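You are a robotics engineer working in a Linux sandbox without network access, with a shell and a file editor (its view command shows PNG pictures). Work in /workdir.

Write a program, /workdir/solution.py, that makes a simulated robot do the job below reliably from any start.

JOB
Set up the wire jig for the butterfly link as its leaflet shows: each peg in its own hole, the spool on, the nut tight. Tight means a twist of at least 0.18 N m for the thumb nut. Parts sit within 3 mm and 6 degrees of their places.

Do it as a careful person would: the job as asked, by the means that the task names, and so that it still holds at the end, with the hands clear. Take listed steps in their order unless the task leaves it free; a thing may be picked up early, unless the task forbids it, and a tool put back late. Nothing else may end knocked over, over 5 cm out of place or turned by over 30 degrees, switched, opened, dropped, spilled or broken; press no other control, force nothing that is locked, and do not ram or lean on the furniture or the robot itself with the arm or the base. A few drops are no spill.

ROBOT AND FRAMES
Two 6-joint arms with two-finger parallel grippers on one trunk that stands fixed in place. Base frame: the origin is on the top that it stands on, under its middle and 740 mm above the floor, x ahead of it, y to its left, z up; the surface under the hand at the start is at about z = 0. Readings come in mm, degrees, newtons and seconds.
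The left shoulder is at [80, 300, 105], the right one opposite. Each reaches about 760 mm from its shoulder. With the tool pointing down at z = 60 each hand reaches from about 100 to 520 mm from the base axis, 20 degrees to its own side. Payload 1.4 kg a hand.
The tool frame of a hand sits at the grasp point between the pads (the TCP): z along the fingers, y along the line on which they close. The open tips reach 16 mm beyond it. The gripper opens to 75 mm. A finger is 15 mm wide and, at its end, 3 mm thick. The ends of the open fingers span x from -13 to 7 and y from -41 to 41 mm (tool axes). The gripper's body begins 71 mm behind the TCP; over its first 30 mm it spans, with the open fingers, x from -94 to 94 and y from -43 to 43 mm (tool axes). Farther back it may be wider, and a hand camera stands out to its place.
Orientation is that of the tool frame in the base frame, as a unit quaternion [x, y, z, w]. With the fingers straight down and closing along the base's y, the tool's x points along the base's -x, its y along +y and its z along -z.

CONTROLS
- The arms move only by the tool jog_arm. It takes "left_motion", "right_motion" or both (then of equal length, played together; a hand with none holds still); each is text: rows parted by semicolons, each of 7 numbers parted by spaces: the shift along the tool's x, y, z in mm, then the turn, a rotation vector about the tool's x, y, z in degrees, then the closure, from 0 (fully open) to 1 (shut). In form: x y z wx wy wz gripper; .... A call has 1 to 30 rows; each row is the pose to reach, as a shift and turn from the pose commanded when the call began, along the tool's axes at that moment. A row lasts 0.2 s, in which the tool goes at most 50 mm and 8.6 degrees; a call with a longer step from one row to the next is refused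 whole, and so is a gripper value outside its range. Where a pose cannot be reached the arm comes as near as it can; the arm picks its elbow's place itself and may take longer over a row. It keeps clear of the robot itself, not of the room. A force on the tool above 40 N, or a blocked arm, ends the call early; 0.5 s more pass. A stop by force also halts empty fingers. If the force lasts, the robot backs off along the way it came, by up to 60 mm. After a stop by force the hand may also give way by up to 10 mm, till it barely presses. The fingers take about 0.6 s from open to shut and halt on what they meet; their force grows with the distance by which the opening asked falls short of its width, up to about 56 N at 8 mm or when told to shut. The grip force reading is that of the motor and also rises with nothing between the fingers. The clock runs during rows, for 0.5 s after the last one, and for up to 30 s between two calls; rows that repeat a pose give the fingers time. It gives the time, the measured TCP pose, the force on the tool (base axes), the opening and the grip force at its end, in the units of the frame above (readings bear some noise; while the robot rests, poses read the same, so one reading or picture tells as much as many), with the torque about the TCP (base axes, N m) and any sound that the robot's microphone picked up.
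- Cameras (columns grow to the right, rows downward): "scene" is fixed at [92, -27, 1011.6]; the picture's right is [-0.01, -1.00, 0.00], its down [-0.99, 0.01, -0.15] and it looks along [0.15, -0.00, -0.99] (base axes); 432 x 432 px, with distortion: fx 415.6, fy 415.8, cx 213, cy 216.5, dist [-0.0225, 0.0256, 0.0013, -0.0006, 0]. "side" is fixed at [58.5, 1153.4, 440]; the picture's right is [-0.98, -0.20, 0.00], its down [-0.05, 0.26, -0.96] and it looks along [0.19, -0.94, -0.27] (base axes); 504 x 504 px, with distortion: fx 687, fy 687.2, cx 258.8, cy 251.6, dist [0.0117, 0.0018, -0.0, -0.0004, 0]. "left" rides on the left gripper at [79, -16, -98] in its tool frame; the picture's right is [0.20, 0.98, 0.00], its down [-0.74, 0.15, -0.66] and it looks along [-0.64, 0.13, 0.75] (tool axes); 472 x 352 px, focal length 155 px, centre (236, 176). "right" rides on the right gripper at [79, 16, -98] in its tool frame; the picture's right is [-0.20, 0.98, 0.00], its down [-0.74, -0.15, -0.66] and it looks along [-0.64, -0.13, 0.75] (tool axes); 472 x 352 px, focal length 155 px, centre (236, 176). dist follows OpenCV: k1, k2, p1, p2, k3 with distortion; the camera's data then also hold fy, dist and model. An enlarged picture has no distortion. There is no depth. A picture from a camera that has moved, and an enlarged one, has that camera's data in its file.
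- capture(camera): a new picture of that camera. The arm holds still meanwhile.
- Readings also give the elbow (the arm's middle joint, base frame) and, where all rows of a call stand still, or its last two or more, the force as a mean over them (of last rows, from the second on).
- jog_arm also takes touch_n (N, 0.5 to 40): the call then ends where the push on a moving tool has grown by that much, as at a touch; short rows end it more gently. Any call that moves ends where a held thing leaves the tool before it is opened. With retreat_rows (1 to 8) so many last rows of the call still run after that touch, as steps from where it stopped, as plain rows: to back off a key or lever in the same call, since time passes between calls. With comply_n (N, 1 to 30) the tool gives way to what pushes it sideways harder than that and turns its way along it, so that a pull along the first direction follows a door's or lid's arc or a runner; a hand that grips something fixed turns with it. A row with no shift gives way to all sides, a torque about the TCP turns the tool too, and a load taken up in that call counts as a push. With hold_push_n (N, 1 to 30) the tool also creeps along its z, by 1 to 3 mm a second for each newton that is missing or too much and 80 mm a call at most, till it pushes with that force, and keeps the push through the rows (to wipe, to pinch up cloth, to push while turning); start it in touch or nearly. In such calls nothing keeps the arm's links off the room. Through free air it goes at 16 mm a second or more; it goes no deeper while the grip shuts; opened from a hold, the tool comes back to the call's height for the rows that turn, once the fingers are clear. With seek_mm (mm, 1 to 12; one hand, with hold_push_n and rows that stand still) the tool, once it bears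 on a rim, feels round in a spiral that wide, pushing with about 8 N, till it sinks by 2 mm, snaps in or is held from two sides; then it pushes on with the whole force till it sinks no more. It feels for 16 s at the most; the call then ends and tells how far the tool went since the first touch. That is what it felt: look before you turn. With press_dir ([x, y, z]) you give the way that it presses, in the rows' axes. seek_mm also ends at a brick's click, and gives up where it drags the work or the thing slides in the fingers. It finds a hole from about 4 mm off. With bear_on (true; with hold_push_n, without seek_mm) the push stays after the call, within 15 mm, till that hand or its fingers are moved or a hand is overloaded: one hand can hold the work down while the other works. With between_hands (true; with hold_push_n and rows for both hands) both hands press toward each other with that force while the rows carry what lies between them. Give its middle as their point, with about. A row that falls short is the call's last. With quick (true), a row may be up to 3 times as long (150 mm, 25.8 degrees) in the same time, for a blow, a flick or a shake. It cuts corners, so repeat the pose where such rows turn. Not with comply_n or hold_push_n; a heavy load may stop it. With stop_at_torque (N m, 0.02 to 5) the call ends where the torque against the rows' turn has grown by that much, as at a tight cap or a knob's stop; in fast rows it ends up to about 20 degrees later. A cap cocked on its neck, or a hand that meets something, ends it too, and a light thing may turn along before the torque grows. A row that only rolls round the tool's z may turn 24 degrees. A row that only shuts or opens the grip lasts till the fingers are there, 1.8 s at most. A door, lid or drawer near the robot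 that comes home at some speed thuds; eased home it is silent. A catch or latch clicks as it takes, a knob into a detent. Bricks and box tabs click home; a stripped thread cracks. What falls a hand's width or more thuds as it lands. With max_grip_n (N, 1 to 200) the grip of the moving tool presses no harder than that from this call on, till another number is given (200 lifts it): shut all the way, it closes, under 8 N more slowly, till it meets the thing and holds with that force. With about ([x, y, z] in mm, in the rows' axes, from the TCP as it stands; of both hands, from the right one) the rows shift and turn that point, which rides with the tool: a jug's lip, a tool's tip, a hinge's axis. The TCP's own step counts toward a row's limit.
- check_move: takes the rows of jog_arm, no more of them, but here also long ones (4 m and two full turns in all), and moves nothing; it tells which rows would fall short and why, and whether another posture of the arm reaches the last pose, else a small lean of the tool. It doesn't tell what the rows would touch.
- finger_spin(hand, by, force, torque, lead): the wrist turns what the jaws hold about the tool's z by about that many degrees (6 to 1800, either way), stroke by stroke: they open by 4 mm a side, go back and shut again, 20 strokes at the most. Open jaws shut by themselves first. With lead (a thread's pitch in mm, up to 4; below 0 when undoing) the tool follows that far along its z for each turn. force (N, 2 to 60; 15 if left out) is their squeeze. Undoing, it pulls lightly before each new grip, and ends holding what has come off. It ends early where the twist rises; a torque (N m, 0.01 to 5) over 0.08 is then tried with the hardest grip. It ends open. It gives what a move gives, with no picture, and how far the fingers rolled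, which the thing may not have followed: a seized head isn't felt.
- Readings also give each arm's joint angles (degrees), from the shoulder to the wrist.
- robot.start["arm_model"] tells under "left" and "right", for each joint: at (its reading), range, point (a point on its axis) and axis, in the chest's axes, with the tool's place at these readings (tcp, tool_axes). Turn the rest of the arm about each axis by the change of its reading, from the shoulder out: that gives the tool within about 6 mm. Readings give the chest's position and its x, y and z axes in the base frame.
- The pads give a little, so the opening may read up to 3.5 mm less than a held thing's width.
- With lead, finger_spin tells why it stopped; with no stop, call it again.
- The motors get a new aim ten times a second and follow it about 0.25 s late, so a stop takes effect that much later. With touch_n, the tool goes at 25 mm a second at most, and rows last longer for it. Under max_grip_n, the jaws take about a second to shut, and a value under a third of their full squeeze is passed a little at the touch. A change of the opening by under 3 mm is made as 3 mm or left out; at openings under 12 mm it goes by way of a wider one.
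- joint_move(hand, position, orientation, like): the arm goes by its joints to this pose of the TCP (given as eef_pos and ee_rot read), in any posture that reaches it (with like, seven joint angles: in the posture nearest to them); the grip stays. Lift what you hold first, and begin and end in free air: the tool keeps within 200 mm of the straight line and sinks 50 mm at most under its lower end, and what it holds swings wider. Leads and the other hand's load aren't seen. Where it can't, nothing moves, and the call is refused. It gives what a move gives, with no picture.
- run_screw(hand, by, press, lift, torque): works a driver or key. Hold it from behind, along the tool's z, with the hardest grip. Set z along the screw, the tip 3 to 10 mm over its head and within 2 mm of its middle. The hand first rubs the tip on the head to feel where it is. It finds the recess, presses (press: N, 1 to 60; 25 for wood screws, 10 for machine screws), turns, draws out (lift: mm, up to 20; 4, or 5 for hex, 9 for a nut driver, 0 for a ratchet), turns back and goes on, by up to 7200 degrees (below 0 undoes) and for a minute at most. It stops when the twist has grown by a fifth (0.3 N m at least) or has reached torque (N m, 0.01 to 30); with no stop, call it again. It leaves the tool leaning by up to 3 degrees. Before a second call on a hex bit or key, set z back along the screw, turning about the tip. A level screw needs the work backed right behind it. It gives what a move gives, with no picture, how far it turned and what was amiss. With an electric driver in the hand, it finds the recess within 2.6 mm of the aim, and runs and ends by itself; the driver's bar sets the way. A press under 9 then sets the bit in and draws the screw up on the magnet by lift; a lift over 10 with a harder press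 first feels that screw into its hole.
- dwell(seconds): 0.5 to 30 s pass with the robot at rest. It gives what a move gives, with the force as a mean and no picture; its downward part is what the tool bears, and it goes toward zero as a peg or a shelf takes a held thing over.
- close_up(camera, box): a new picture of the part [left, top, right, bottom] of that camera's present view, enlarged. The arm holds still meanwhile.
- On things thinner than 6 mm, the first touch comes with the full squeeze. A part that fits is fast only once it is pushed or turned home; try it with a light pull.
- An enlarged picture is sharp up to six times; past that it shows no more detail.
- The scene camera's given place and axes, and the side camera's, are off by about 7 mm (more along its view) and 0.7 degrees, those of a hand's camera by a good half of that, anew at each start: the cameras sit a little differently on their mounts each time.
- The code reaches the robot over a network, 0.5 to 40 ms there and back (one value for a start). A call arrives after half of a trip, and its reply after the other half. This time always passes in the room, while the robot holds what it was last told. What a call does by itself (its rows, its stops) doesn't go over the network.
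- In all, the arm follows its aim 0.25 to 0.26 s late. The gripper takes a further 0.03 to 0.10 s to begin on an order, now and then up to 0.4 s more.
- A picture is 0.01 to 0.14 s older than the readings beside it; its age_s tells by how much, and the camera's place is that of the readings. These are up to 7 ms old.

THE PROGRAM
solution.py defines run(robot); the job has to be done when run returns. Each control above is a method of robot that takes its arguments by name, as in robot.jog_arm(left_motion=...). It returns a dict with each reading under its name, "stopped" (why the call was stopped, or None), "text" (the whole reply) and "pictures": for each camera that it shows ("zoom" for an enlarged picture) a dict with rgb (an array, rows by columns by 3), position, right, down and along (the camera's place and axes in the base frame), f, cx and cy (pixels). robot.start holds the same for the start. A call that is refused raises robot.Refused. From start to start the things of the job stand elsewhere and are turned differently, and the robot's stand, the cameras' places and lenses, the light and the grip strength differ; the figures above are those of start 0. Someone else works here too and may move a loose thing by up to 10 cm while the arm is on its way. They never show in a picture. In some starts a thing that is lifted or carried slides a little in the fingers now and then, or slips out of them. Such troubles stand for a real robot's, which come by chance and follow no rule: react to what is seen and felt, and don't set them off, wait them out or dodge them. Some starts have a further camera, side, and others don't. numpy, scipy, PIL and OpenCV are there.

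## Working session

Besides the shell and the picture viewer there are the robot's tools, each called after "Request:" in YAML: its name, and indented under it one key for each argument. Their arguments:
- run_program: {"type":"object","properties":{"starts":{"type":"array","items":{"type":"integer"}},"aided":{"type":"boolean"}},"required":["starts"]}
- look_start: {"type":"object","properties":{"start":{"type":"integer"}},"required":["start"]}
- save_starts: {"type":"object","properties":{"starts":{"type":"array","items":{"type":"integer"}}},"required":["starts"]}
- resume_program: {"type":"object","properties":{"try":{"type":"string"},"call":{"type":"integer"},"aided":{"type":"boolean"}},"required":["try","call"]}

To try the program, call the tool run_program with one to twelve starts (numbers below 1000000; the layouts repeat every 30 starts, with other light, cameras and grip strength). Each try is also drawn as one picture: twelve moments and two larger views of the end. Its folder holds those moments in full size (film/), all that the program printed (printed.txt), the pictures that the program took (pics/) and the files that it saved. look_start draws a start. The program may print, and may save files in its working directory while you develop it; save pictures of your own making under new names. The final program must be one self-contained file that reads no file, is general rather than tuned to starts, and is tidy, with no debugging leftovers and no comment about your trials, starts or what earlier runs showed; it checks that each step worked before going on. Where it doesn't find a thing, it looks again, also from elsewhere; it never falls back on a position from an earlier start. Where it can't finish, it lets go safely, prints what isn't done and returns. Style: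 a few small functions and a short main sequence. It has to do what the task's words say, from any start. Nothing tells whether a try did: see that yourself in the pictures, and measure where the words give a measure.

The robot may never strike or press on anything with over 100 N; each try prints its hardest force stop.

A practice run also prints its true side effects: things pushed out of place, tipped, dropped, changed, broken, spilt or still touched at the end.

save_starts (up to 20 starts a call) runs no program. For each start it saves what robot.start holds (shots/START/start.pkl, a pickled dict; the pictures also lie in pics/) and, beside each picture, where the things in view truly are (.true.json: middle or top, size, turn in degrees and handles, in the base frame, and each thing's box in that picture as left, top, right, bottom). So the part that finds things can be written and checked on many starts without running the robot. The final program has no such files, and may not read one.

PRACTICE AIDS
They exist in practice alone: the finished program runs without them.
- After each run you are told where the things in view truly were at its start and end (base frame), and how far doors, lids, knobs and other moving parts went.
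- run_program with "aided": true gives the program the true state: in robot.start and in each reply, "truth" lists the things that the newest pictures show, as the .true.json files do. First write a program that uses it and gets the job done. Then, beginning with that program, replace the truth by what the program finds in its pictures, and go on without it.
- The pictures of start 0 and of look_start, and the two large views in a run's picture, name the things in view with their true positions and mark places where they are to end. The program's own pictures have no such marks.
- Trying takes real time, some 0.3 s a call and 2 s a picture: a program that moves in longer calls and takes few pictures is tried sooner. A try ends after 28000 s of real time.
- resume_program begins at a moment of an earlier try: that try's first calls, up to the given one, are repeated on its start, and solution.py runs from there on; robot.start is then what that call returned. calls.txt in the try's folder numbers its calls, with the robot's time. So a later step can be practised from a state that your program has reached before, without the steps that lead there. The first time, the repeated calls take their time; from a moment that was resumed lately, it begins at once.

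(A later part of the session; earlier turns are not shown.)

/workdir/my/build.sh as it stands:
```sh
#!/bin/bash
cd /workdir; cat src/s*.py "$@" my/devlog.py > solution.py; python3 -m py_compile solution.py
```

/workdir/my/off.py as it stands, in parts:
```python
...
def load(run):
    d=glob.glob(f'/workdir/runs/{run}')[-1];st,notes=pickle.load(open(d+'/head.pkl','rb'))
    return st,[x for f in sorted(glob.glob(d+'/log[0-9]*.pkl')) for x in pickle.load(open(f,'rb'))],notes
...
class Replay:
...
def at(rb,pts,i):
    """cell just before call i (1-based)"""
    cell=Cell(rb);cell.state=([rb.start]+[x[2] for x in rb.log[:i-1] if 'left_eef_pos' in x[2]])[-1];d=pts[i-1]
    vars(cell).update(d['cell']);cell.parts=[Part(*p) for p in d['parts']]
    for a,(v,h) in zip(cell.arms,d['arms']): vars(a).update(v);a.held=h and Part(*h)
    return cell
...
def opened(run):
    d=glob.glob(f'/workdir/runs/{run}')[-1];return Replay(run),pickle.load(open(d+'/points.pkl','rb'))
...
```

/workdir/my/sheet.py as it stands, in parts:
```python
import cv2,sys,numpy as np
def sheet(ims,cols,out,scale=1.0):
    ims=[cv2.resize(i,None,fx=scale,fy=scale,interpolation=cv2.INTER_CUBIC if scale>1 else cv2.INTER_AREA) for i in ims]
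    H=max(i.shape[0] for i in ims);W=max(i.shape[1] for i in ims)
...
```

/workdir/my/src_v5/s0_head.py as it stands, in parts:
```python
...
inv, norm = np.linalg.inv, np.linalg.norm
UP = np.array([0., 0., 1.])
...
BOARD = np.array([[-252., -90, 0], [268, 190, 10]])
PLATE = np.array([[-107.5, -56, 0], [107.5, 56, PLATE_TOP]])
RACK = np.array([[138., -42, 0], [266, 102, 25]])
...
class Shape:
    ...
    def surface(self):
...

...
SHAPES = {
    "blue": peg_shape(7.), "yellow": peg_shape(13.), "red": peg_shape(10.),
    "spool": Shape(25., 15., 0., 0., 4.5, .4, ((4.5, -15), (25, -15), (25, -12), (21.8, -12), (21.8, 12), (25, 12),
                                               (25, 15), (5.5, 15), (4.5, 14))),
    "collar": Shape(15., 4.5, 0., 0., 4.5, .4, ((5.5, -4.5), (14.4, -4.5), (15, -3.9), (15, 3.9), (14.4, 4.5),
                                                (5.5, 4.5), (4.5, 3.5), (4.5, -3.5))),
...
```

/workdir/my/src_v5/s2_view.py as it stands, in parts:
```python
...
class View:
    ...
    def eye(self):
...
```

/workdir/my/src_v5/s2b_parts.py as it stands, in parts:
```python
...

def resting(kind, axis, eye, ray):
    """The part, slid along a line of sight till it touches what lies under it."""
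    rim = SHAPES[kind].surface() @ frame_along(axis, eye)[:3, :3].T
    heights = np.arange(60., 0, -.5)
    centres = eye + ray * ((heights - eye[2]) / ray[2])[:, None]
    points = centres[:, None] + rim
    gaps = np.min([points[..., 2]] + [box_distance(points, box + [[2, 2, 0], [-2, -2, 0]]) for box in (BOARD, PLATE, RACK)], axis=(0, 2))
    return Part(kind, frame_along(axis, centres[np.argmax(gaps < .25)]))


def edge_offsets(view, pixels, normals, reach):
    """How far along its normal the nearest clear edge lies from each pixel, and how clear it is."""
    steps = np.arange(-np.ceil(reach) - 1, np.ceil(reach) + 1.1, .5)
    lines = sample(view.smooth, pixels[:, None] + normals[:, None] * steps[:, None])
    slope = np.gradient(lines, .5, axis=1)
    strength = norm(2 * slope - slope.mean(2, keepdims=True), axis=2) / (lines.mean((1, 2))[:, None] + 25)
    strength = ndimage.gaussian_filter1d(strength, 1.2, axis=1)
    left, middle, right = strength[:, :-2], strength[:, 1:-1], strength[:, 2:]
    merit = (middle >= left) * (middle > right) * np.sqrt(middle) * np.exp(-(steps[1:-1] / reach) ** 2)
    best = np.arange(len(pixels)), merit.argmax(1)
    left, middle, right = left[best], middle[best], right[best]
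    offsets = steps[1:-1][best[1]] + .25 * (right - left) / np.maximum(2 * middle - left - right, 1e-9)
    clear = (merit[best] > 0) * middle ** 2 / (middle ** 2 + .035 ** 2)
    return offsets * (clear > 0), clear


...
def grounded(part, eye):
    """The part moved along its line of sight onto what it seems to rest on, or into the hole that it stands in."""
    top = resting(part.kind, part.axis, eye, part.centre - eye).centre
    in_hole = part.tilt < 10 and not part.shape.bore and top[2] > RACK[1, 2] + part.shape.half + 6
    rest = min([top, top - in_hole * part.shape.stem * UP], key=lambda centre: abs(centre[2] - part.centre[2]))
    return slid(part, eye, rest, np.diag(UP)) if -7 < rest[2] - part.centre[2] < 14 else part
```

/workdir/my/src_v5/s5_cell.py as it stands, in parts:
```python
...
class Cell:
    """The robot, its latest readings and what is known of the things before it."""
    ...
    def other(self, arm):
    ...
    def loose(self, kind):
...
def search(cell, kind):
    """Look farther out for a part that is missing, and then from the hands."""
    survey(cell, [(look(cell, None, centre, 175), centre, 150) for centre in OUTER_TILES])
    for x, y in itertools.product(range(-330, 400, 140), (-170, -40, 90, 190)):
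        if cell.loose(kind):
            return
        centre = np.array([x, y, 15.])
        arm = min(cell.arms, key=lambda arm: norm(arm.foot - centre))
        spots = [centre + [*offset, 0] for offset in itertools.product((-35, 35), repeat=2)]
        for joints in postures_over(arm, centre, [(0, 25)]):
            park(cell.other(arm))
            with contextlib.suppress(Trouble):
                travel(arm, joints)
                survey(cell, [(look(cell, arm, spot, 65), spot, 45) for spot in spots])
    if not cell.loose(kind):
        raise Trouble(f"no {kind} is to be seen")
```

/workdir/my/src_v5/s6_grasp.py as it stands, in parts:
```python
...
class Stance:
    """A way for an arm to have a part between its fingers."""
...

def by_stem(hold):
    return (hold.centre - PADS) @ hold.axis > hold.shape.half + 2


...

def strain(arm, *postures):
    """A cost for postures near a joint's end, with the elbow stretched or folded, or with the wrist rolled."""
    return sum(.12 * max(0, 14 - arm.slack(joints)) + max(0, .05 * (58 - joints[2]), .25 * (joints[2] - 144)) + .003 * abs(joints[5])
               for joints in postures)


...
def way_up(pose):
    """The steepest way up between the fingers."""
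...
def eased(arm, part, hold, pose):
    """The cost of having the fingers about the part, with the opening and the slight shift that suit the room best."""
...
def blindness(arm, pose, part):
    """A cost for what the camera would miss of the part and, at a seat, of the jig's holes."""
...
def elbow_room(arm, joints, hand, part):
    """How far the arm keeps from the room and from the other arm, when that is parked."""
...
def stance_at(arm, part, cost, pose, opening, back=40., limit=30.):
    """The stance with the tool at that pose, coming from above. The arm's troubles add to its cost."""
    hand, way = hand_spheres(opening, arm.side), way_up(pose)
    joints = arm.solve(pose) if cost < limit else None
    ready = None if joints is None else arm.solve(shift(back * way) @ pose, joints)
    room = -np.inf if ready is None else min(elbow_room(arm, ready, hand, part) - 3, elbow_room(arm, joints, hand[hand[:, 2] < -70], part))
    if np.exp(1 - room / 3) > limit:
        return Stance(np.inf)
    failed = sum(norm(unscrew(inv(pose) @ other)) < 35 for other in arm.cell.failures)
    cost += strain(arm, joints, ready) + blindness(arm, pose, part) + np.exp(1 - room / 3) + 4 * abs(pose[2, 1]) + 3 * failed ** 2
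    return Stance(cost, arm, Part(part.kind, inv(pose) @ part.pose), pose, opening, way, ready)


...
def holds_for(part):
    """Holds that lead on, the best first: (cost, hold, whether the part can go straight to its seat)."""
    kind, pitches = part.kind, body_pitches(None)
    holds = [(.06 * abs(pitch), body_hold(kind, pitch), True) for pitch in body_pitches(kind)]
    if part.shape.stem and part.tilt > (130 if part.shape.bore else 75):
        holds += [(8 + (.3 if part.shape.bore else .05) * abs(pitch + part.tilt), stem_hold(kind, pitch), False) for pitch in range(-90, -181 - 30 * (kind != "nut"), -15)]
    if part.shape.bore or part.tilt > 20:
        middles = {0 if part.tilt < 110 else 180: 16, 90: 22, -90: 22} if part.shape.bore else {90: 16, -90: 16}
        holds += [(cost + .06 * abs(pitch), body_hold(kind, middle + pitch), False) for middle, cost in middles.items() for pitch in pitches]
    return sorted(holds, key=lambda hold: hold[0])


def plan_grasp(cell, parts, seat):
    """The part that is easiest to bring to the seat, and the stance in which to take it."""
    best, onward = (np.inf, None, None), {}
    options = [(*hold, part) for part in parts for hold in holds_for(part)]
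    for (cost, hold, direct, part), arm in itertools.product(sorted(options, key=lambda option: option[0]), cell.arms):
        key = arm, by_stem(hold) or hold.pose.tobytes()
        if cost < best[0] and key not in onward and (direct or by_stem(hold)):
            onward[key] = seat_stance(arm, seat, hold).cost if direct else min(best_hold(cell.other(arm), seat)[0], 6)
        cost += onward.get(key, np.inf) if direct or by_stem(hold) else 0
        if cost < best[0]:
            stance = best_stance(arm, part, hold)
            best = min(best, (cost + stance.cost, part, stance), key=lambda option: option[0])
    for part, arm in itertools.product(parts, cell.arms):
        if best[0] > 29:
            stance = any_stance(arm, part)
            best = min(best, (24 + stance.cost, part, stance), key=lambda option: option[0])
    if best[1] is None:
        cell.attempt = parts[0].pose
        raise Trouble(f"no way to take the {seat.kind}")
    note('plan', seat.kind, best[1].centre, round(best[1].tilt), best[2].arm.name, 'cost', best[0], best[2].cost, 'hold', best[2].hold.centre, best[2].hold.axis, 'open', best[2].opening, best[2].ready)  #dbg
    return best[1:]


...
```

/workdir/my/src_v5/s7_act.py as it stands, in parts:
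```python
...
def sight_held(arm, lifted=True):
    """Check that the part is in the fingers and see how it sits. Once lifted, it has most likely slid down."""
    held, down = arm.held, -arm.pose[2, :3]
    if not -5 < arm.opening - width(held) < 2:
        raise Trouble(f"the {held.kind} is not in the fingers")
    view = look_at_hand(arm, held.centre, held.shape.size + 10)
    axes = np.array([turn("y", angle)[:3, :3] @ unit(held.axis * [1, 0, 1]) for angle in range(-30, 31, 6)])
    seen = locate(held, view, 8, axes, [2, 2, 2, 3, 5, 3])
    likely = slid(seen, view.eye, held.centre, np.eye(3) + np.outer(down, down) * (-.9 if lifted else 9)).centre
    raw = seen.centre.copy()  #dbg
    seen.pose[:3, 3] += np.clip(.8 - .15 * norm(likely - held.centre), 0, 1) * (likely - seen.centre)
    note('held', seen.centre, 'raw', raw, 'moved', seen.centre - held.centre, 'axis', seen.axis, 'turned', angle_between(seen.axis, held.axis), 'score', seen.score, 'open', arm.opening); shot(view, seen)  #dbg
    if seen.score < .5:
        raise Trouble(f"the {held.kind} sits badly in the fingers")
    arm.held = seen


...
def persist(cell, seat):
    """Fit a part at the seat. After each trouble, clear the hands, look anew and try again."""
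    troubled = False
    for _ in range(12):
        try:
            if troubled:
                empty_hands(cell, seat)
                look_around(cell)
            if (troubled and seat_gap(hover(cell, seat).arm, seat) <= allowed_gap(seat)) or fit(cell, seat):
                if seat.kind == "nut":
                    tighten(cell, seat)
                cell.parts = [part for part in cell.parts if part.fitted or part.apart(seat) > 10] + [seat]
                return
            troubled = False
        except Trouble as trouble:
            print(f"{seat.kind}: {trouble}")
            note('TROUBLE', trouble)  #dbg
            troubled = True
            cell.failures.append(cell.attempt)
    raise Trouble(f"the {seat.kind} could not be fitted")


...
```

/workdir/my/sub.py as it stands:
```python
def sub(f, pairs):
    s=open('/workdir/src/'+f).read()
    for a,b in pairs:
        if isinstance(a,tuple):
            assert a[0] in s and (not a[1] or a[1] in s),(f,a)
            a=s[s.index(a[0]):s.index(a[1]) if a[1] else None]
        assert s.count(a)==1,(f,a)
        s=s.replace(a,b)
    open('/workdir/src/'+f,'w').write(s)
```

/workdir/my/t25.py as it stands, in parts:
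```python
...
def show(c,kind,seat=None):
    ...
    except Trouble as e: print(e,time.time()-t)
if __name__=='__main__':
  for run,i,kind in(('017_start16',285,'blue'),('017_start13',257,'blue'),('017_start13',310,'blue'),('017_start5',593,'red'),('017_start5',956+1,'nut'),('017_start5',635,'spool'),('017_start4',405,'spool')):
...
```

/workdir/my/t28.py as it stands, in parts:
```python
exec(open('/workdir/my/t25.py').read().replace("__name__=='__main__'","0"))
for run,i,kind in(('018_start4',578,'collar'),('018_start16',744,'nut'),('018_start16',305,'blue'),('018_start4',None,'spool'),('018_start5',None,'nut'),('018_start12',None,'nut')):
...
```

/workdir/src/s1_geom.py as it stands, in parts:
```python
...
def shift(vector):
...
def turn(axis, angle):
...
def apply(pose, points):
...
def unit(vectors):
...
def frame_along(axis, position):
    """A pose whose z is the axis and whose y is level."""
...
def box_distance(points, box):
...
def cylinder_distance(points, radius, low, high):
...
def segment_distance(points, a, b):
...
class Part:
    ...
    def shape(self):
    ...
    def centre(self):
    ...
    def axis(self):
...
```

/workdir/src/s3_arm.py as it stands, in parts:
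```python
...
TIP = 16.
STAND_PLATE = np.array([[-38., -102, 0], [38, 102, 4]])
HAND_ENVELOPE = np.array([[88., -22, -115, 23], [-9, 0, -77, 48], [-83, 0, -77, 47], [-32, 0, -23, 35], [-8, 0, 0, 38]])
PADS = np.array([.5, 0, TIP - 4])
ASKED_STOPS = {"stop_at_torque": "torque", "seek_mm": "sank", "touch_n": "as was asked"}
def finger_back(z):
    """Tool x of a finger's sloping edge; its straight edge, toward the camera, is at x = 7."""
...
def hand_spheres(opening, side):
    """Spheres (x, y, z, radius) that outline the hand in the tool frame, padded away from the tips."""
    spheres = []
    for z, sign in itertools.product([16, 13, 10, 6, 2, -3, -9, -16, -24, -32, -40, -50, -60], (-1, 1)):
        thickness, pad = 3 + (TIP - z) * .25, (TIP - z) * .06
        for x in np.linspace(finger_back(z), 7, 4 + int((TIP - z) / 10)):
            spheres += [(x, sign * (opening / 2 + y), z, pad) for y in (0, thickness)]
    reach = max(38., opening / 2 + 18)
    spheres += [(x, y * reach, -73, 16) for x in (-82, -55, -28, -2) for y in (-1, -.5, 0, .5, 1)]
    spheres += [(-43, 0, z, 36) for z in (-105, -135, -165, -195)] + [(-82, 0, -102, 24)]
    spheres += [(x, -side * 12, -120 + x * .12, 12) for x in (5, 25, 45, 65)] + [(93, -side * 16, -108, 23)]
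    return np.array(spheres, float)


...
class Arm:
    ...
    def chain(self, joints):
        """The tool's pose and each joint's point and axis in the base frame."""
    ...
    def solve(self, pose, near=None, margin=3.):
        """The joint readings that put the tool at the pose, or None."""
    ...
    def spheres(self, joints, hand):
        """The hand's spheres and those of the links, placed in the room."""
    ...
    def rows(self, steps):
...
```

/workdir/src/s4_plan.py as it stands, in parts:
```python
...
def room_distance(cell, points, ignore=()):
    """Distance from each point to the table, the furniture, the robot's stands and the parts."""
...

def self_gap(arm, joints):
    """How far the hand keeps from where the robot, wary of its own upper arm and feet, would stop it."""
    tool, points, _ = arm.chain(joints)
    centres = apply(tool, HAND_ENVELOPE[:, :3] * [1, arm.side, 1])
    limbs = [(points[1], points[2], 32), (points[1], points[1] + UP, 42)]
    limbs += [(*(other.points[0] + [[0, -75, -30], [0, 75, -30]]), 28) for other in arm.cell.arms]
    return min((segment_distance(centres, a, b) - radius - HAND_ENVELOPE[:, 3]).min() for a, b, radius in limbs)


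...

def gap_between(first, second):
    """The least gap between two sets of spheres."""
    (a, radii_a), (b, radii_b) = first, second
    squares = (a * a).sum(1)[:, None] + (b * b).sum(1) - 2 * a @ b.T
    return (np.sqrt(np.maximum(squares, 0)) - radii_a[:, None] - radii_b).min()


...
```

```bash
cd /workdir && my/build.sh; cat > my/t38.py <<'E'
exec(open('/workdir/my/off.py').read())
from scipy.optimize import minimize
D=[(*d,38) for d in pickle.load(open('runs/023_start0/checks.pkl','rb'))]+pickle.load(open('runs/024_start0/checks.pkl','rb'));rb=Replay('023_start0');c=Cell(rb);a=c.arms[0]
D=[(q,'meet' in t and 'another posture' not in t,o) for q,t,o in D if 'its end' not in t and abs(self_gap(a,q))<25]
y=np.array([d[1] for d in D]);O=np.array([d[2] for d in D]);CH=[a.chain(d[0]) for d in D]
T=np.array([c[0] for c in CH]);P=np.array([c[1] for c in CH]);A=np.array([c[2] for c in CH])
def seg(p,a,b):
    d=(b-a)[:,None];t=np.clip(((p-a[:,None])*d).sum(2)/(d*d).sum(2),0,1);return norm(p-a[:,None]-t[...,None]*d,axis=2)
S0=np.array([[88,-22,-115,20],[50,-10,-115,14],[-10,0,-110,35],[-83,0,-77,45],[-9,0,-77,48],[-32,0,-23,32],[-8,0,0,38.]])
def gap(v,full=False):
    S=v[7:].reshape(-1,4);ce=np.einsum('nij,kj->nki',T[:,:3,:3],S[:,:3])+T[:,None,:3,3];F=P[:,0]*[1,1,0]
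    g=np.stack([seg(ce,P[:,1],P[:,2])-32,seg(ce,F,F+[0,0,v[0]])-v[1],seg(ce,P[:,1]-v[2]*A[:,1],P[:,1]+v[2]*A[:,1])-v[3],seg(ce,F+[0,v[4],v[5]],F+[0,-v[4],v[5]])-v[6]],1)-S[:,3]
    return g if full else g.min((1,2))
v0=np.r_[60,34,5,40,75,35,27,S0.ravel()];best=None;rng=np.random.default_rng(0)
for k in range(5):
    v=v0+rng.normal(size=len(v0))*3*(k>0)
    for s in (3,1.5,1):
        f=lambda v:np.log(1/(.01+.99/(1+np.exp(np.clip(gap(v)*(2*y-1)/s,-40,40))))).sum()+((v-v0)**2).sum()/300
        v=minimize(f,v,method='L-BFGS-B').x
    if best is None or f(v)<best[0]: best=f(v),v
v=best[1];g=gap(v);print(best[0],v[:7]);print(v[7:].reshape(-1,4))
for o in (2,38,75):
  for lo in range(-12,18,3): m=(g>=lo)&(g<lo+3)&(O==o);print(lo,m.sum(),y[m].sum(),end=' | ')
  print()
G=gap(v,True);m=(abs(g)<6);print(np.bincount(G[m].reshape(m.sum(),-1).argmin(1),minlength=4*len(S0)).reshape(4,-1))
for i in np.flatnonzero(g*(2*y-1)>4)[:25]: print(D[i][0].round(),O[i],T[i,:3,3].round(),round(g[i]),divmod(G[i].argmin(),len(S0)))
E
python3 my/t38.py | sed 's/np.int64//g'
```

```text
711.9636393727087 [60.63 24.8   0.   35.26 75.99 33.84 26.45]
[[  81.06  -20.98 -111.73   28.06]
 [  59.24   -7.07 -113.44   17.21]
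 [ -10.51   -0.49 -109.15   32.61]
 [ -71.31   -7.38  -74.01   51.87]
 [ -19.85    0.8   -69.84   57.74]
 [ -17.81   -7.32  -19.84   41.41]
 [  -9.01    3.76    8.09   33.22]]
-12 7 3 | -9 15 8 | -6 10 6 | -3 37 17 | 0 36 5 | 3 25 0 | 6 24 1 | 9 18 0 | 12 4 0 | 15 0 0 | 
-12 60 59 | -9 78 71 | -6 118 94 | -3 134 83 | 0 134 50 | 3 116 15 | 6 100 5 | 9 65 1 | 12 44 1 | 15 27 0 | 
-12 6 6 | -9 18 16 | -6 20 18 | -3 34 32 | 0 26 19 | 3 17 10 | 6 27 16 | 9 13 2 | 12 6 1 | 15 6 0 | 
[[191   1   0   0   0   0   0]
 [  0   0   0   0   0   0   1]
 [ 89   6   0  37 213  11   2]
 [ 11   0   0  24  20  38  63]]
[-21.   8. 139.  73.  71. -47.] 38 [125. 299.  28.] 7 ((0), (0))
[-23. -10. 147.  59. 107. -37.] 38 [112. 404.  21.] 5 ((3), (5))
[ 46. -11. 136.  74.  84. -34.] 38 [127. 240.  55.] 4 ((0), (0))
[ 17. -20. 145.  63.  83.  10.] 38 [140. 245.  33.] -4 ((0), (0))
[ 14.  -1. 132.  79. 112.  10.] 38 [160. 331.  75.] -8 ((0), (0))
[-17. -31. 150.  57.  97.  36.] 38 [162. 326.  20.] 5 ((2), (4))
[ 34. -17. 151.  56. 115.  43.] 38 [153. 288.   2.] -6 ((3), (0))
[ 63. -45. 144.  69. 104.  21.] 38 [127. 226.  72.] -5 ((0), (0))
[ 52. -32. 157.  57.  83. 114.] 38 [ 89. 164.   2.] -14 ((3), (4))
[  0.  10. 146.  71.  84.  95.] 38 [113. 238.   1.] -4 ((3), (6))
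[ 62. -15. 148.  70. 117.  88.] 38 [126. 252.  14.] -5 ((2), (4))
[ 54. -46. 145.  79. 115. 108.] 38 [149. 232.  70.] -6 ((2), (4))
[ 29. -45. 147.  73. 112. 101.] 38 [171. 266.  56.] -6 ((2), (4))
[ 56. -38. 157.  51.  88.  86.] 38 [ 96. 157.  10.] -4 ((3), (4))
[ 51. -22. 146.  78. 126.  86.] 38 [151. 286.  47.] -10 ((2), (4))
[ 49. -36. 152.  68. 117. 102.] 38 [158. 245.  25.] -5 ((2), (4))
[ 17.  -5. 137.  84.  82. -96.] 2 [139. 299.  49.] -6 ((2), (5))
[  43.  -46.  143.   82.   66. -101.] 2 [109. 218.  76.] -11 ((2), (4))
[ -36.  -48.  162.   55.  119. -100.] 2 [ 84. 465.  44.] -7 ((3), (3))
[ 66. -10. 133.  81.  79. -92.] 2 [116. 205.  56.] -5 ((3), (6))
[ 46. -16. 135.  80.  55. -90.] 38 [ 96. 177.  68.] 12 ((3), (6))
[ 16. -42. 155.  59.  76. -89.] 75 [180. 268.  18.] 5 ((2), (4))
[ 55.   2. 144.  71. 118. -98.] 75 [215. 283.  36.] 8 ((2), (3))
[ 10. -48. 146.  70.  56. -85.] 75 [167. 224.  73.] 7 ((2), (4))
[  32.  -44.  162.   56.  123. -105.] 75 [224. 348.  47.] -6 ((2), (3))
```

```bash
cd /workdir && cat > my/t40.py <<'E'
exec(open('/workdir/my/t38.py').read().split('S0=')[0])
H=np.array([hand_spheres(float(o),1) for o in O]);n=H.shape[1];keep=np.r_[np.arange(0,n-30,3),np.arange(n-30,n)];H=H[:,keep]
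CE=np.einsum('nij,nkj->nki',T[:,:3,:3],H[...,:3])+T[:,None,:3,3];F=P[:,0]*[1,1,0]
def gap(v,full=False):
    ce=CE.copy();r=H[...,3].copy();ce[:,-1]=T[:,:3,:3]@v[6:9]+T[:,:3,3];r[:,-1]=v[9]
    g=np.stack([seg(ce,P[:,1],P[:,2])-v[0],norm(ce-(P[:,1]+v[1]*UP)[:,None],axis=2)-v[2],seg(ce,F+[0,v[3],v[4]],F+[0,-v[3],v[4]])-v[5]],1)-r[:,None]
    return g if full else g.min((1,2))
v=v0=np.r_[32,0,42,75,30,40,88,-20,-112,25.]
for s in (3,1.5):
    f=lambda v:np.log(1/(.01+.99/(1+np.exp(np.clip(gap(v)*(2*y-1)/s,-40,40))))).sum()+((v-v0)**2).sum()/300
    v=minimize(f,v,method='L-BFGS-B',options=dict(maxiter=30)).x
g=gap(v);print(f(v),v)
for o in (2,38,75):
  for lo in range(-12,18,3): m=(g>=lo)&(g<lo+3)&(O==o);print(lo,m.sum(),y[m].sum(),end=' | ')
  print()
G=gap(v,True)
for i in np.flatnonzero(g*(2*y-1)>8)[:25]: j,k=divmod(G[i].argmin(),H.shape[1]);print(D[i][0].round(),O[i],T[i,:3,3].round(),round(g[i]),j,H[i,k].round())
E
python3 my/t40.py | sed 's/np.int64//g'
```

```text
523.8990470529222 [  36.05   -3.     39.48   82.12   30.95   35.17   80.32  -21.22 -110.89   23.89]
-12 3 3 | -9 9 6 | -6 13 9 | -3 35 16 | 0 24 5 | 3 21 1 | 6 35 2 | 9 16 0 | 12 9 0 | 15 7 0 | 
-12 54 51 | -9 73 65 | -6 116 95 | -3 134 90 | 0 128 48 | 3 106 14 | 6 98 10 | 9 87 4 | 12 39 1 | 15 31 0 | 
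-12 12 12 | -9 14 12 | -6 12 11 | -3 21 18 | 0 13 9 | 3 13 4 | 6 14 2 | 9 6 0 | 12 6 0 | 15 4 0 | 
[ 61.  -1. 129.  84.  77. -90.] 38 [122. 204.  55.] 13 2 [ -5. -19.  16.   0.]
[ 57.  -3. 143.  58.  56. -66.] 38 [ 74. 170.   2.] -10 2 [  7. -34. -32.   3.]
[ 64. -28. 138.  71.  96.  44.] 38 [ 97. 198.  68.] 10 2 [ 7. 22. 16.  0.]
[ 34. -17. 151.  56. 115.  43.] 38 [153. 288.   2.] -9 2 [  93.  -16. -108.   23.]
[ 52. -32. 157.  57.  83. 114.] 38 [ 89. 164.   2.] -18 2 [-33.  34. -32.   3.]
[ 62.   6. 142.  67.  70.  87.] 38 [ 23. 162.  18.] -18 2 [-40.  32. -24.   2.]
[ 62. -15. 148.  70. 117.  88.] 38 [126. 252.  14.] -9 1 [ -2.  38. -73.  16.]
[ 51. -22. 146.  78. 126.  86.] 38 [151. 286.  47.] -10 1 [ -2.  38. -73.  16.]
[-17. -13. 138.  76. 104. -46.] 38 [119. 393.  69.] 12 2 [  7. -19.  16.   0.]
[-50. -10. 136.  56. 120.  10.] 2 [104. 469.  51.] 8 1 [  93.  -16. -108.   23.]
[ 66.  -1. 135.  76. 106. -15.] 75 [147. 248.  64.] -8 0 [  93.  -16. -108.   23.]
[-41.  -5. 134.  79. 105.  60.] 38 [126. 364.  55.] 9 2 [-5. 22. 16.  0.]
[-30. -44. 142.  70. 104.  55.] 38 [154. 360.  75.] 9 1 [ -2.  38. -73.  16.]
[-49. -14. 133.  75. 110.  55.] 38 [119. 401.  65.] 9 2 [ 7. 22. 16.  0.]
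```

```bash
cd /workdir && cat > /tmp/e.py <<'E'
exec(open('/workdir/my/sub.py').read())
sub('s4_plan.py',[(('def self_gap(','def gap_between('),'''def self_gap(arm, joints, hand):
    """How far the hand keeps from where the robot, wary of its own upper arm and feet, would stop it."""
    tool, points, _ = arm.chain(joints)
    limbs = [(points[1], points[2], 34), (points[1], points[1] - UP, 40)]
    limbs += [(*(other.points[0] + [[0, -82, -32], [0, 82, -32]]), 36) for other in arm.cell.arms]
    return min((segment_distance(apply(tool, hand[:, :3]), a, b) - radius - hand[:, 3]).min() for a, b, radius in limbs)


def clearance(arm, joints, hand, ignore=()):
    """How far the arm keeps from the room, the trunk and itself."""
    centres, radii = arm.spheres(joints, hand)
    trunk = cylinder_distance(apply(inv(arm.cell.base), centres), 45, 0, 300)
    return min((np.minimum(room_distance(arm.cell, centres, ignore), trunk) - radii).min(), 2 * self_gap(arm, joints, hand) - 7)


''')])
sub('s3_arm.py',[('HAND_ENVELOPE = np.array([[88., -22, -115, 23], [-9, 0, -77, 48], [-83, 0, -77, 47], [-32, 0, -23, 35], [-8, 0, 0, 38]])\n',''),('(93, -side * 16, -108, 23)','(84, -side * 20, -110, 26)')])
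E
python3 /tmp/e.py; cat > my/t29.py <<'E'
exec(open('/workdir/my/off.py').read())
rb,pts=opened(sys.argv[1]);c=at(rb,pts,int(sys.argv[2]));c.failures=[];p=c.loose(sys.argv[3])[0];rows=[]
print(p.centre,p.axis,apply(inv(c.base),p.centre),[a.foot for a in c.arms])
for a in c.arms:
  a.held=None
  for cost,hold,d in holds_for(p):
    for ang in range(0,360,5):
        pose=p.pose@turn('z',ang)@inv(hold.pose)
        if pose[2,2]>-.6: continue
        e,pose,op=eased(a,p,hold,pose)
        if e>60: continue
        j=a.solve(pose)
        if j is None: continue
        h=hand_spheres(op,a.side);r=a.solve(shift(40*way_up(pose))@pose,j)
        rows.append((a.name,round(hold.tilt),ang,round(cost),'eased',round(e,1),j.round(),'self',round(self_gap(a,j,h)),None if r is None else round(self_gap(a,r,h)),'room',round(elbow_room(a,j,h[h[:,2]<-70],p)),'blind',round(blindness(a,pose,p)),round(stance_at(a,p,e,pose,op).cost,1)))
for r in rows[:40]: print(*r)
E
python3 my/t29.py 022_start34 474 collar;python3 my/t29.py 022_start46 584 nut
```

```text
[-263.88  100.35   13.  ] [-0.65  0.01  0.76] [134.33 248.12  13.  ] [array([-346.46,   84.76,   68.84]), array([ 108.8 , -310.74,   64.89])]
left 110 170 23 eased 57.6 [ 55.   6. 135.  66.  96.  -1.] self -11 -7 room -30 blind 0 inf
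left 110 175 23 eased 12.1 [ 50.   6. 135.  67.  94.  -3.] self -11 -7 room -29 blind 0 inf
left 110 180 23 eased 6.0 [ 46.   6. 135.  67.  91.  -6.] self -11 -7 room -28 blind 0 inf
left 110 185 23 eased 3.2 [ 42.   7. 134.  67.  89.  -8.] self -10 -6 room -27 blind 0 inf
left 110 190 23 eased 3.1 [ 37.   7. 135.  67.  86. -10.] self -12 -8 room -31 blind 0 inf
left 110 195 23 eased 10.6 [ 33.   8. 134.  67.  84. -12.] self -11 -7 room -29 blind 0 inf
right 90 5 22 eased 46.4 [ 72.  49.  65.  39.  46. -49.] self 19 29 room -1 blind 13 inf
right 90 10 22 eased 37.9 [ 71.  55.  53.  50.  42. -54.] self 21 32 room -1 blind 13 inf
right 90 15 22 eased 56.0 [ 70.  65.  34.  66.  39. -60.] self 22 None room -1 blind 13 inf
[-267.41  -63.81   12.5 ] [-0.77 -0.01  0.63] [128.49 238.74  12.5 ] [array([-336.33,  -91.43,   63.57]), array([ 245.19, -252.22,   64.96])]
left 100 185 23 eased 35.0 [ 63.   3. 136.  64.  91.  -8.] self -13 -8 room -34 blind 1 inf
left 100 190 23 eased 12.9 [ 58.   5. 136.  64.  89. -11.] self -12 -6 room -30 blind 0 inf
left 100 195 23 eased 35.5 [ 54.   6. 135.  65.  86. -14.] self -9 -3 room -25 blind 0 inf
```

```bash
cd /workdir && cat > /tmp/e.py <<'E'
exec(open('/workdir/my/sub.py').read())
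sub('s6_grasp.py',[(('def by_stem(','def strain('),'''def face_hold(kind, lean):
    """A disc in the tool frame, held near its rim by its faces: squarely at a lean of 90 either way."""
    shape = SHAPES[kind]
    bite = min(8, shape.radius - shape.stem_radius - .5)
    return Part(kind, shift([PADS[0], 0, TIP - bite / 2]) @ turn("x", lean) @ shift([0, np.sign(lean) * (shape.radius - bite / 2), 0]))


def by_faces(hold):
    return abs(hold.axis[1]) > .7


def by_stem(hold):
    return (hold.centre - PADS) @ hold.axis > hold.shape.half + 2


def within_reach(hold):
    """The points of the part's surface that do not lie beyond the fingertips."""
    points = apply(hold.pose, hold.shape.surface())
    return points[points[:, 2] < max(TIP, points[:, 2].min() + 4)] if by_faces(hold) else points


def width(hold):
    return 2 * hold.shape.stem_radius if by_stem(hold) else np.ptp(within_reach(hold)[:, 1])


def looseness(hold):
    """A cost for fingers that touch the part near their edges, or not opposite each other."""
    points = within_reach(hold)
    touched = [points[across > across.max() - .3] for across in (points[:, 1], -points[:, 1])]
    first, second = (np.linspace(patch, patch.mean(0), 3).reshape(-1, 3) for patch in touched)
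    bites = [np.minimum.reduce([TIP - z, 7 - x, x - finger_back(z)]) for x, _, z in (first.T, second.T)]
    askew = norm(unit(first[:, None] - second)[..., ::2], axis=2)
    return (np.exp(2.5 - np.minimum.outer(*bites)) + (askew / .25) ** 4).min()


'''),('''    return sorted(holds, key''','''    if kind in ("collar", "nut") and 25 < part.tilt < 155:
        holds += [(23 + .1 * abs(lean), face_hold(kind, side + lean), False) for side in (90, -90) for lean in (0, 12, -12)]
    return sorted(holds, key''')])
E
python3 /tmp/e.py; sed -i 's/range(0,360,5)/range(0,360,15)/; s/round(hold.tilt),ang/hold.axis.round(1),ang/' my/t29.py; python3 my/t29.py 022_start34 474 collar;python3 my/t29.py 022_start46 584 nut
```

```text
[-263.88  100.35   13.  ] [-0.65  0.01  0.76] [134.33 248.12  13.  ] [array([-346.46,   84.76,   68.84]), array([ 108.8 , -310.74,   64.89])]
left [ 0. -1.  0.] 255 23 eased 14.0 [ 70.  21. 128.  80.  90. -79.] self 10 None room -9 blind 0 inf
left [ 0. -1.  0.] 270 23 eased 7.0 [ 57.  18. 127.  82.  84. -87.] self 25 None room 13 blind 0 inf
left [ 0. -1.  0.] 285 23 eased 15.6 [ 45.  19. 126.  83.  79. -96.] self 35 None room 18 blind 0 inf
left [0. 1. 0.] 75 23 eased 15.6 [ 48.  18. 126.  82. 106.  87.] self 28 None room 22 blind 0 inf
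left [0. 1. 0.] 90 23 eased 7.0 [ 36.  19. 125.  81. 100.  79.] self 32 None room 24 blind 0 inf
left [0. 1. 0.] 105 23 eased 14.0 [ 24.  23. 125.  81.  94.  71.] self 36 None room 7 blind 0 inf
left [ 0.9  0.  -0.3] 180 23 eased 6.0 [ 46.   6. 135.  67.  91.  -6.] self -11 -7 room -28 blind 0 inf
left [ 0.9  0.  -0.3] 195 23 eased 10.6 [ 33.   8. 134.  67.  84. -12.] self -11 -7 room -29 blind 0 inf
left [ 0.  -1.  -0.2] 255 24 eased 12.4 [ 71.   7. 135.  75.  91. -79.] self 5 40 room 20 blind 0 16.7
left [ 0.  -1.  -0.2] 270 24 eased 8.0 [ 58.   5. 133.  76.  85. -86.] self 19 None room 40 blind 0 inf
left [ 0.  -1.  -0.2] 285 24 eased 13.7 [ 45.   6. 132.  78.  78. -93.] self 29 None room 28 blind 0 inf
left [ 0.  -1.  -0.2] 315 24 eased 43.3 [  18.   14.  129.   83.   67. -109.] self 42 None room 2 blind 0 inf
left [ 0.   1.  -0.2] 45 24 eased 43.2 [ 75.  11. 133.  80. 117. 100.] self 5 None room 8 blind 0 inf
left [ 0.   1.  -0.2] 60 24 eased 28.8 [ 62.   6. 133.  78. 111.  91.] self 17 None room 19 blind 0 inf
left [ 0.   1.  -0.2] 75 24 eased 13.7 [ 47.   5. 132.  76. 106.  82.] self 29 None room 39 blind 0 inf
left [ 0.   1.  -0.2] 90 24 eased 8.0 [ 34.   7. 132.  76.  99.  75.] self 31 47 room 40 blind 0 12.3
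left [ 0.   1.  -0.2] 105 24 eased 12.4 [ 22.  10. 131.  76.  92.  69.] self 32 51 room 16 blind 0 16.7
right [-1.  0.  0.] 15 22 eased 56.0 [ 70.  65.  34.  66.  39. -60.] self 22 None room -1 blind 13 inf
right [0. 1. 0.] 75 23 eased 15.6 [68. 39. 92.  7. 58. 48.] self 35 57 room 22 blind 0 18.9
right [0. 1. 0.] 90 23 eased 7.0 [66. 51. 67. 34. 46. 37.] self 37 60 room 24 blind 0 10.2
right [ 0.   1.  -0.2] 45 24 eased 43.2 [ 81.  29. 109.  -9.  99.  61.] self 18 43 room 12 blind 0 inf
right [ 0.   1.  -0.2] 60 24 eased 28.8 [75. 32. 98.  6. 82. 54.] self 29 48 room 34 blind 0 31.6
right [ 0.   1.  -0.2] 75 24 eased 13.7 [71. 42. 79. 26. 68. 46.] self 36 54 room 38 blind 0 16.4
right [ 0.   1.  -0.2] 90 24 eased 8.0 [69. 57. 51. 52. 57. 35.] self 35 55 room 40 blind 0 11.4
[-267.41  -63.81   12.5 ] [-0.77 -0.01  0.63] [128.49 238.74  12.5 ] [array([-336.33,  -91.43,   63.57]), array([ 245.19, -252.22,   64.96])]
left [ 1.   0.  -0.2] 195 23 eased 35.5 [ 54.   6. 135.  65.  86. -14.] self -9 -3 room -25 blind 0 inf
left [ 0. -1.  0.] 240 23 eased 7.2 [108.  13. 137.  71.  97. -63.] self -30 2 room -25 blind 0 inf
left [ 0. -1.  0.] 255 23 eased 4.6 [ 95.   6. 136.  73.  92. -73.] self -22 11 room -3 blind 0 inf
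left [ 0. -1.  0.] 270 23 eased 3.5 [ 81.   4. 136.  74.  87. -84.] self -9 19 room 30 blind 0 7.6
left [ 0. -1.  0.] 285 23 eased 4.2 [ 66.   5. 133.  77.  81. -96.] self 7 None room 36 blind 0 inf
left [ 0. -1.  0.] 300 23 eased 5.9 [  53.    9.  131.   80.   76. -106.] self 16 None room 21 blind 0 inf
left [0. 1. 0.] 60 23 eased 5.9 [ 84.   4. 135.  77. 115.  99.] self -7 18 room 26 blind 7 17.5
left [0. 1. 0.] 75 23 eased 4.5 [ 70.   3. 134.  74. 109.  87.] self 3 21 room 30 blind 4 13.0
left [0. 1. 0.] 90 23 eased 3.5 [ 55.   5. 133.  73. 103.  76.] self 15 26 room 24 blind 3 10.0
left [0. 1. 0.] 105 23 eased 4.4 [ 42.  11. 131.  73.  97.  67.] self 23 30 room 19 blind 1 9.2
left [ 0.  -1.  -0.2] 240 24 eased 8.4 [115.   0. 143.  68.  98. -60.] self -35 -6 room 5 blind 0 inf
left [ 0.  -1.  -0.2] 255 24 eased 6.5 [ 99.  -7. 142.  69.  93. -71.] self -27 6 room 8 blind 0 10.6
left [ 0.  -1.  -0.2] 270 24 eased 4.0 [ 82. -11. 141.  71.  87. -83.] self -10 17 room 11 blind 0 7.1
left [ 0.  -1.  -0.2] 285 24 eased 6.2 [ 64.  -9. 139.  73.  81. -95.] self 5 26 room 16 blind 0 9.6
left [ 0.  -1.  -0.2] 300 24 eased 7.3 [  48.   -3.  137.   76.   75. -107.] self 18 32 room 24 blind 0 11.5
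left [ 0.  -1.   0.2] 270 24 eased 23.9 [ 80.  17. 130.  78.  87. -85.] self -7 None room 20 blind 0 inf
left [0.  1.  0.2] 90 24 eased 23.9 [ 58.  18. 128.  78. 104.  80.] self 13 None room -14 blind 6 inf
left [ 0.   1.  -0.2] 45 24 eased 8.6 [103.  -3. 142.  75. 120. 109.] self -29 0 room 3 blind 6 inf
left [ 0.   1.  -0.2] 60 24 eased 8.1 [ 86. -10. 141.  72. 115.  95.] self -13 10 room 5 blind 1 12.7
left [ 0.   1.  -0.2] 75 24 eased 6.7 [ 68. -12. 140.  70. 108.  82.] self 3 19 room 9 blind 1 10.6
left [ 0.   1.  -0.2] 90 24 eased 4.0 [ 52.  -9. 139.  69. 101.  70.] self 16 26 room 16 blind 0 6.7
left [ 0.   1.  -0.2] 105 24 eased 6.2 [ 37.  -2. 137.  68.  94.  61.] self 25 31 room 24 blind 0 8.8
left [ 0.   1.  -0.2] 120 24 eased 7.5 [ 25.   8. 135.  69.  89.  54.] self 29 33 room 11 blind 0 10.3
right [ 0. -1.  0.] 240 23 eased 7.2 [  96.   34.  105.   -3.  115. -100.] self -28 11 room -51 blind 0 inf
right [ 0. -1.  0.] 255 23 eased 4.6 [  90.   29.  106.    2.   97. -104.] self -13 24 room -23 blind 0 inf
right [ 0. -1.  0.] 270 23 eased 3.5 [  83.   29.  102.   10.   78. -109.] self 3 33 room 14 blind 2 9.8
right [0. 1. 0.] 60 23 eased 5.9 [ 85.  28. 105.  -0. 107.  72.] self 10 32 room 6 blind 1 10.1
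right [0. 1. 0.] 75 23 eased 4.5 [79. 31. 99.  7. 89. 68.] self 17 32 room 30 blind 1 8.3
right [0. 1. 0.] 90 23 eased 3.5 [73. 38. 87. 19. 72. 62.] self 21 33 room 34 blind 0 6.4
right [0. 1. 0.] 105 23 eased 4.4 [69. 48. 70. 35. 56. 54.] self 23 36 room 19 blind 0 7.3
right [ 0.  -1.  -0.2] 240 24 eased 8.4 [ 96.  39.  87.  22. 117. -94.] self -32 6 room -57 blind 0 inf
right [ 0.  -1.  -0.2] 255 24 eased 6.5 [  91.   35.   89.   25.   99. -101.] self -15 22 room -31 blind 0 inf
right [ 0.  -1.  -0.2] 270 24 eased 4.0 [  85.   35.   85.   32.   82. -110.] self 3 33 room -17 blind 0 inf
right [ 0.  -1.   0.2] 270 24 eased 23.9 [  82.   27.  115.  -13.   74. -107.] self 6 35 room 19 blind 6 34.5
right [0.  1.  0.2] 90 24 eased 23.9 [ 71.  34. 102.  -4.  65.  65.] self 21 34 room 20 blind 1 28.3
right [ 0.   1.  -0.2] 45 24 eased 8.6 [ 92.  36.  89.  21. 129.  85.] self -11 16 room -33 blind 2 inf
right [ 0.   1.  -0.2] 60 24 eased 8.1 [ 86.  34.  88.  23. 111.  77.] self 5 25 room -23 blind 1 inf
right [ 0.   1.  -0.2] 75 24 eased 6.7 [80. 37. 82. 30. 94. 69.] self 15 30 room 7 blind 0 9.2
right [ 0.   1.  -0.2] 90 24 eased 4.0 [75. 45. 69. 41. 78. 61.] self 20 32 room 13 blind 0 6.5
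right [ 0.   1.  -0.2] 105 24 eased 6.2 [71. 59. 44. 60. 64. 51.] self 22 34 room 14 blind 0 9.6
```

```bash
cd /workdir && cat > /tmp/e.py <<'E'
exec(open('/workdir/my/sub.py').read())
sub('s4_plan.py',[(('def self_gap(','def gap_between('),'''def self_room(arm, joints, hand):
    """How well the hand keeps from where the robot, wary of its own upper arm and feet, would stop it."""
    tool, points, _ = arm.chain(joints)
    limbs = [(points[1], points[2], 34), (points[1], points[1] - UP, 40)]
    limbs += [(*(other.points[0] + [[0, -82, -32], [0, 82, -32]]), 36) for other in arm.cell.arms]
    return 2 * min((segment_distance(apply(tool, hand[:, :3]), a, b) - radius - hand[:, 3]).min() for a, b, radius in limbs) - 7


def clearance(arm, joints, hand, ignore=()):
    """How far the arm keeps from the room, the trunk and itself."""
    centres, radii = arm.spheres(joints, hand)
    trunk = cylinder_distance(apply(inv(arm.cell.base), centres), 45, 0, 300)
    return min((np.minimum(room_distance(arm.cell, centres, ignore), trunk) - radii).min(), self_room(arm, joints, hand))


''')])
sub('s6_grasp.py',[('''    room = -np.inf if ready is None else min(elbow_room(arm, ready, hand, part) - 3, elbow_room(arm, joints, hand[hand[:, 2] < -70], part))
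''','''    if ready is None:
        return Stance(np.inf)
    room = min(elbow_room(arm, ready, hand, part) - 3, elbow_room(arm, joints, hand[hand[:, 2] < -70], part), self_room(arm, joints, hand))
'''),('if best[0] > 29:','if best[0] > 37:'),('(24 + stance.cost, part','(33 + stance.cost, part')])
sub('s7_act.py',[('''    axes = np.array([turn("y", angle)[:3, :3] @ unit(held.axis * [1, 0, 1]) for angle in range(-30, 31, 6)])
''','''    squared = unit(held.axis * ([0, 1, 0] if by_faces(held) else [1, 0, 1]))
    axes = np.array([turn("y", angle)[:3, :3] @ squared for angle in range(-30, 31, 6)])
'''),('range(12):\n        try','range(15):\n        try')])
sub('s2b_parts.py',[(('def resting(','def edge_offsets('),'''def resting(kind, axis, eye, ray, height=60.):
    """The part, slid along a line of sight till it rests on something, as near to that height as it can."""
    rim = SHAPES[kind].surface() @ frame_along(axis, eye)[:3, :3].T
    heights = np.arange(60., 0, -.5)
    centres = eye + ray * ((heights - eye[2]) / ray[2])[:, None]
    points = centres[:, None] + rim
    gaps = np.min([points[..., 2]] + [box_distance(points, box + [[2, 2, -50], [-2, -2, 0]]) for box in (BOARD, PLATE, RACK)], axis=2)
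    contacts = [np.argmax(gap < .25) for gap in gaps if gap.min() < .25]
    return Part(kind, frame_along(axis, centres[min(contacts, key=lambda i: abs(heights[i] - height) - 3 * gaps[:, i].min())]))


'''),('part.centre - eye).centre\n    in_hole','part.centre - eye, part.centre[2]).centre\n    in_hole')])
sub('s5_cell.py',[('''    if not cell.loose(kind):
        raise''','''    if not cell.loose(kind):
        cell.failures.clear()
        raise''')])
E
python3 /tmp/e.py; cat > my/t41.py <<'E'
exec(open('/workdir/my/t25.py').read().replace("__name__=='__main__'","0"))
for run,i,kind in(('022_start34',463,'collar'),('022_start34',474,'collar'),('022_start46',577,'nut'),('022_start46',584,'nut'),('022_start47',203,'blue'),('022_start44',None,'nut'),('022_start39',None,'collar'),('022_start35',None,'nut'),('022_start42',None,'nut')):
    rb,pts=opened(run)
    if i is None: i=[j for j,n in rb.notes if n.startswith('plan '+kind)][:2][-1]+1
    c=at(rb,pts,i);c.failures=[]
    for a in c.arms: a.held=None
    print(run,i);show(c,kind)
E
python3 my/t41.py | cut -c1-200
```

```text
022_start34 463
plan collar [-255.88  103.02   13.5 ] 45 right cost 30.605717772024768 6.405717772024768 hold [ 0.5   2.29 24.76] [-0.    0.98 -0.21] open 18.30029258049212 [67.4  46.24 60.19 51.84 63.52 42.23]
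   tool z [-0.54  0.1  -0.84] x [-0.18 -0.98 -0.  ] blind 0.0 t 6.1
   seat inf None
   rest [ 25. 110.  21.] [-0.43  0.25  0.87] 3.6395569846928852 13.9
022_start34 474
plan collar [-263.88  100.35   13.  ] 41 right cost 33.240448379102205 10.240448379102201 hold [ 0.5 -0.  27. ] [-0.  1.  0.] open 17.0 [62.72 46.99 68.56 39.16 45.04 33.35]
   tool z [-0.76  0.01 -0.65] x [-0.02 -1.   -0.  ] blind 0.0 t 5.1
   seat inf None
   rest [ 25.  110.   23.5] [-0.71  0.    0.71] 2.863732737424881 10.7
022_start46 577
plan nut [-262.29  -62.79   12.  ] 45 right cost 37.630983070417564 13.430983070417565 hold [ 0.5   2.13 25.28] [ 0.    0.98 -0.21] open 17.485172118798292 [70.55 38.93 72.71 41.89 68.71 48.63]
   tool z [-0.54 -0.1  -0.84] x [ 0.18 -0.98 -0.  ] blind 5.1 t 34.7
   seat inf None
   rest [ 55.  110.   21.5] [-0.43  0.25  0.87] 3.500765850191036 35.9
022_start46 584
plan nut [-267.41  -63.81   12.5 ] 51 right cost 29.442720898314185 6.4427208983141835 hold [ 0.5  0.  23.5] [0. 1. 0.] open 16.95 [71.36 30.69 90.95 22.42 70.58 60.81]
   tool z [-0.63 -0.01 -0.77] x [ 0.01 -1.   -0.  ] blind 0.0 t 1.0
   seat inf None
   rest [ 55. 110.  22.] [-0.35  0.61  0.71] 3.4346982626926237 3.3
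022_start47 203
plan blue [119.47 -12.21  19.  ] 75 right cost 33.119085917173415 17.119085917173415 hold [-0.54  0.   15.86] [ 1.  0. -0.] open 21.86 [ 24.16  -4.78 124.36  54.09  73.72 112.63]
   tool z [-0.26  0.04 -0.97] x [-0.96  0.13  0.26] blind 3.2 t 7.6
   seat inf None
   rest [-20. 110.  17.] [-0.87 -0.5   0.  ] 1.9177479285300736 8.1
022_start44 510
plan nut [-252.88 -110.32   13.5 ] 62 left cost 22.877743533359737 0.8777435333597385 hold [ 0.5  0.  12. ] [ 1.  0. -0.] open 39.4 [ -8.55   6.06 123.33  76.41  95.78 -21.08]
   tool z [-0.09 -0.46 -0.88] x [-0.17 -0.87  0.47] blind 0.0 t 0.6
   seat inf None
   rest [-50. 110.  22.] [-0.71  0.   -0.71] 0.9185978805533288 3.5
022_start39 556
plan collar [-130.77  -96.45   11.  ] 30 left cost 30.594358412643373 6.194358412643373 hold [-3.71 -0.   13.87] [ 0.77  0.   -0.64] open 43.0 [ -5.83  -3.54 129.02  71.62  77.97   5.  ]
   tool z [ 0.2  -0.32 -0.93] x [ 0.17 -0.92  0.35] blind 0.0 t 4.9
   seat 6.043845588419019 [0.64 0.   0.77]
022_start35 589
plan nut [-237.19 -130.1     4.5 ] 180 left cost 22.420253983507564 5.820253983507561 hold [-0.2   0.   15.94] [-0.17  0.    0.98] open 34.4 [124.03 -12.77 132.92  61.21  99.18 -94.22]
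   tool z [ 0.17  0.04 -0.98] x [0.95 0.25 0.18] blind 0.0 t 1.2
   seat inf None
   rest [-65.  110.   14.5] [ 0.  0. -1.] 1.2927227522478768 2.4
022_start42 673
plan nut [-226.29 -103.79   11.5 ] 24 left cost 4.499776164764166 3.005308347348481 hold [ 1.29  0.   13.84] [-0. -0. -1.] open 39.4 [ 73.52 -30.85 138.66  71.16 111.46  76.29]
   tool z [-0.05  0.41 -0.91] x [-0.14 -0.91 -0.4 ] blind 0.0 t 0.3
   seat 1.4109909355681618 [-0. -1. -0.]
```

```bash
cd /workdir && my/build.sh
```

```text
(no output)
```

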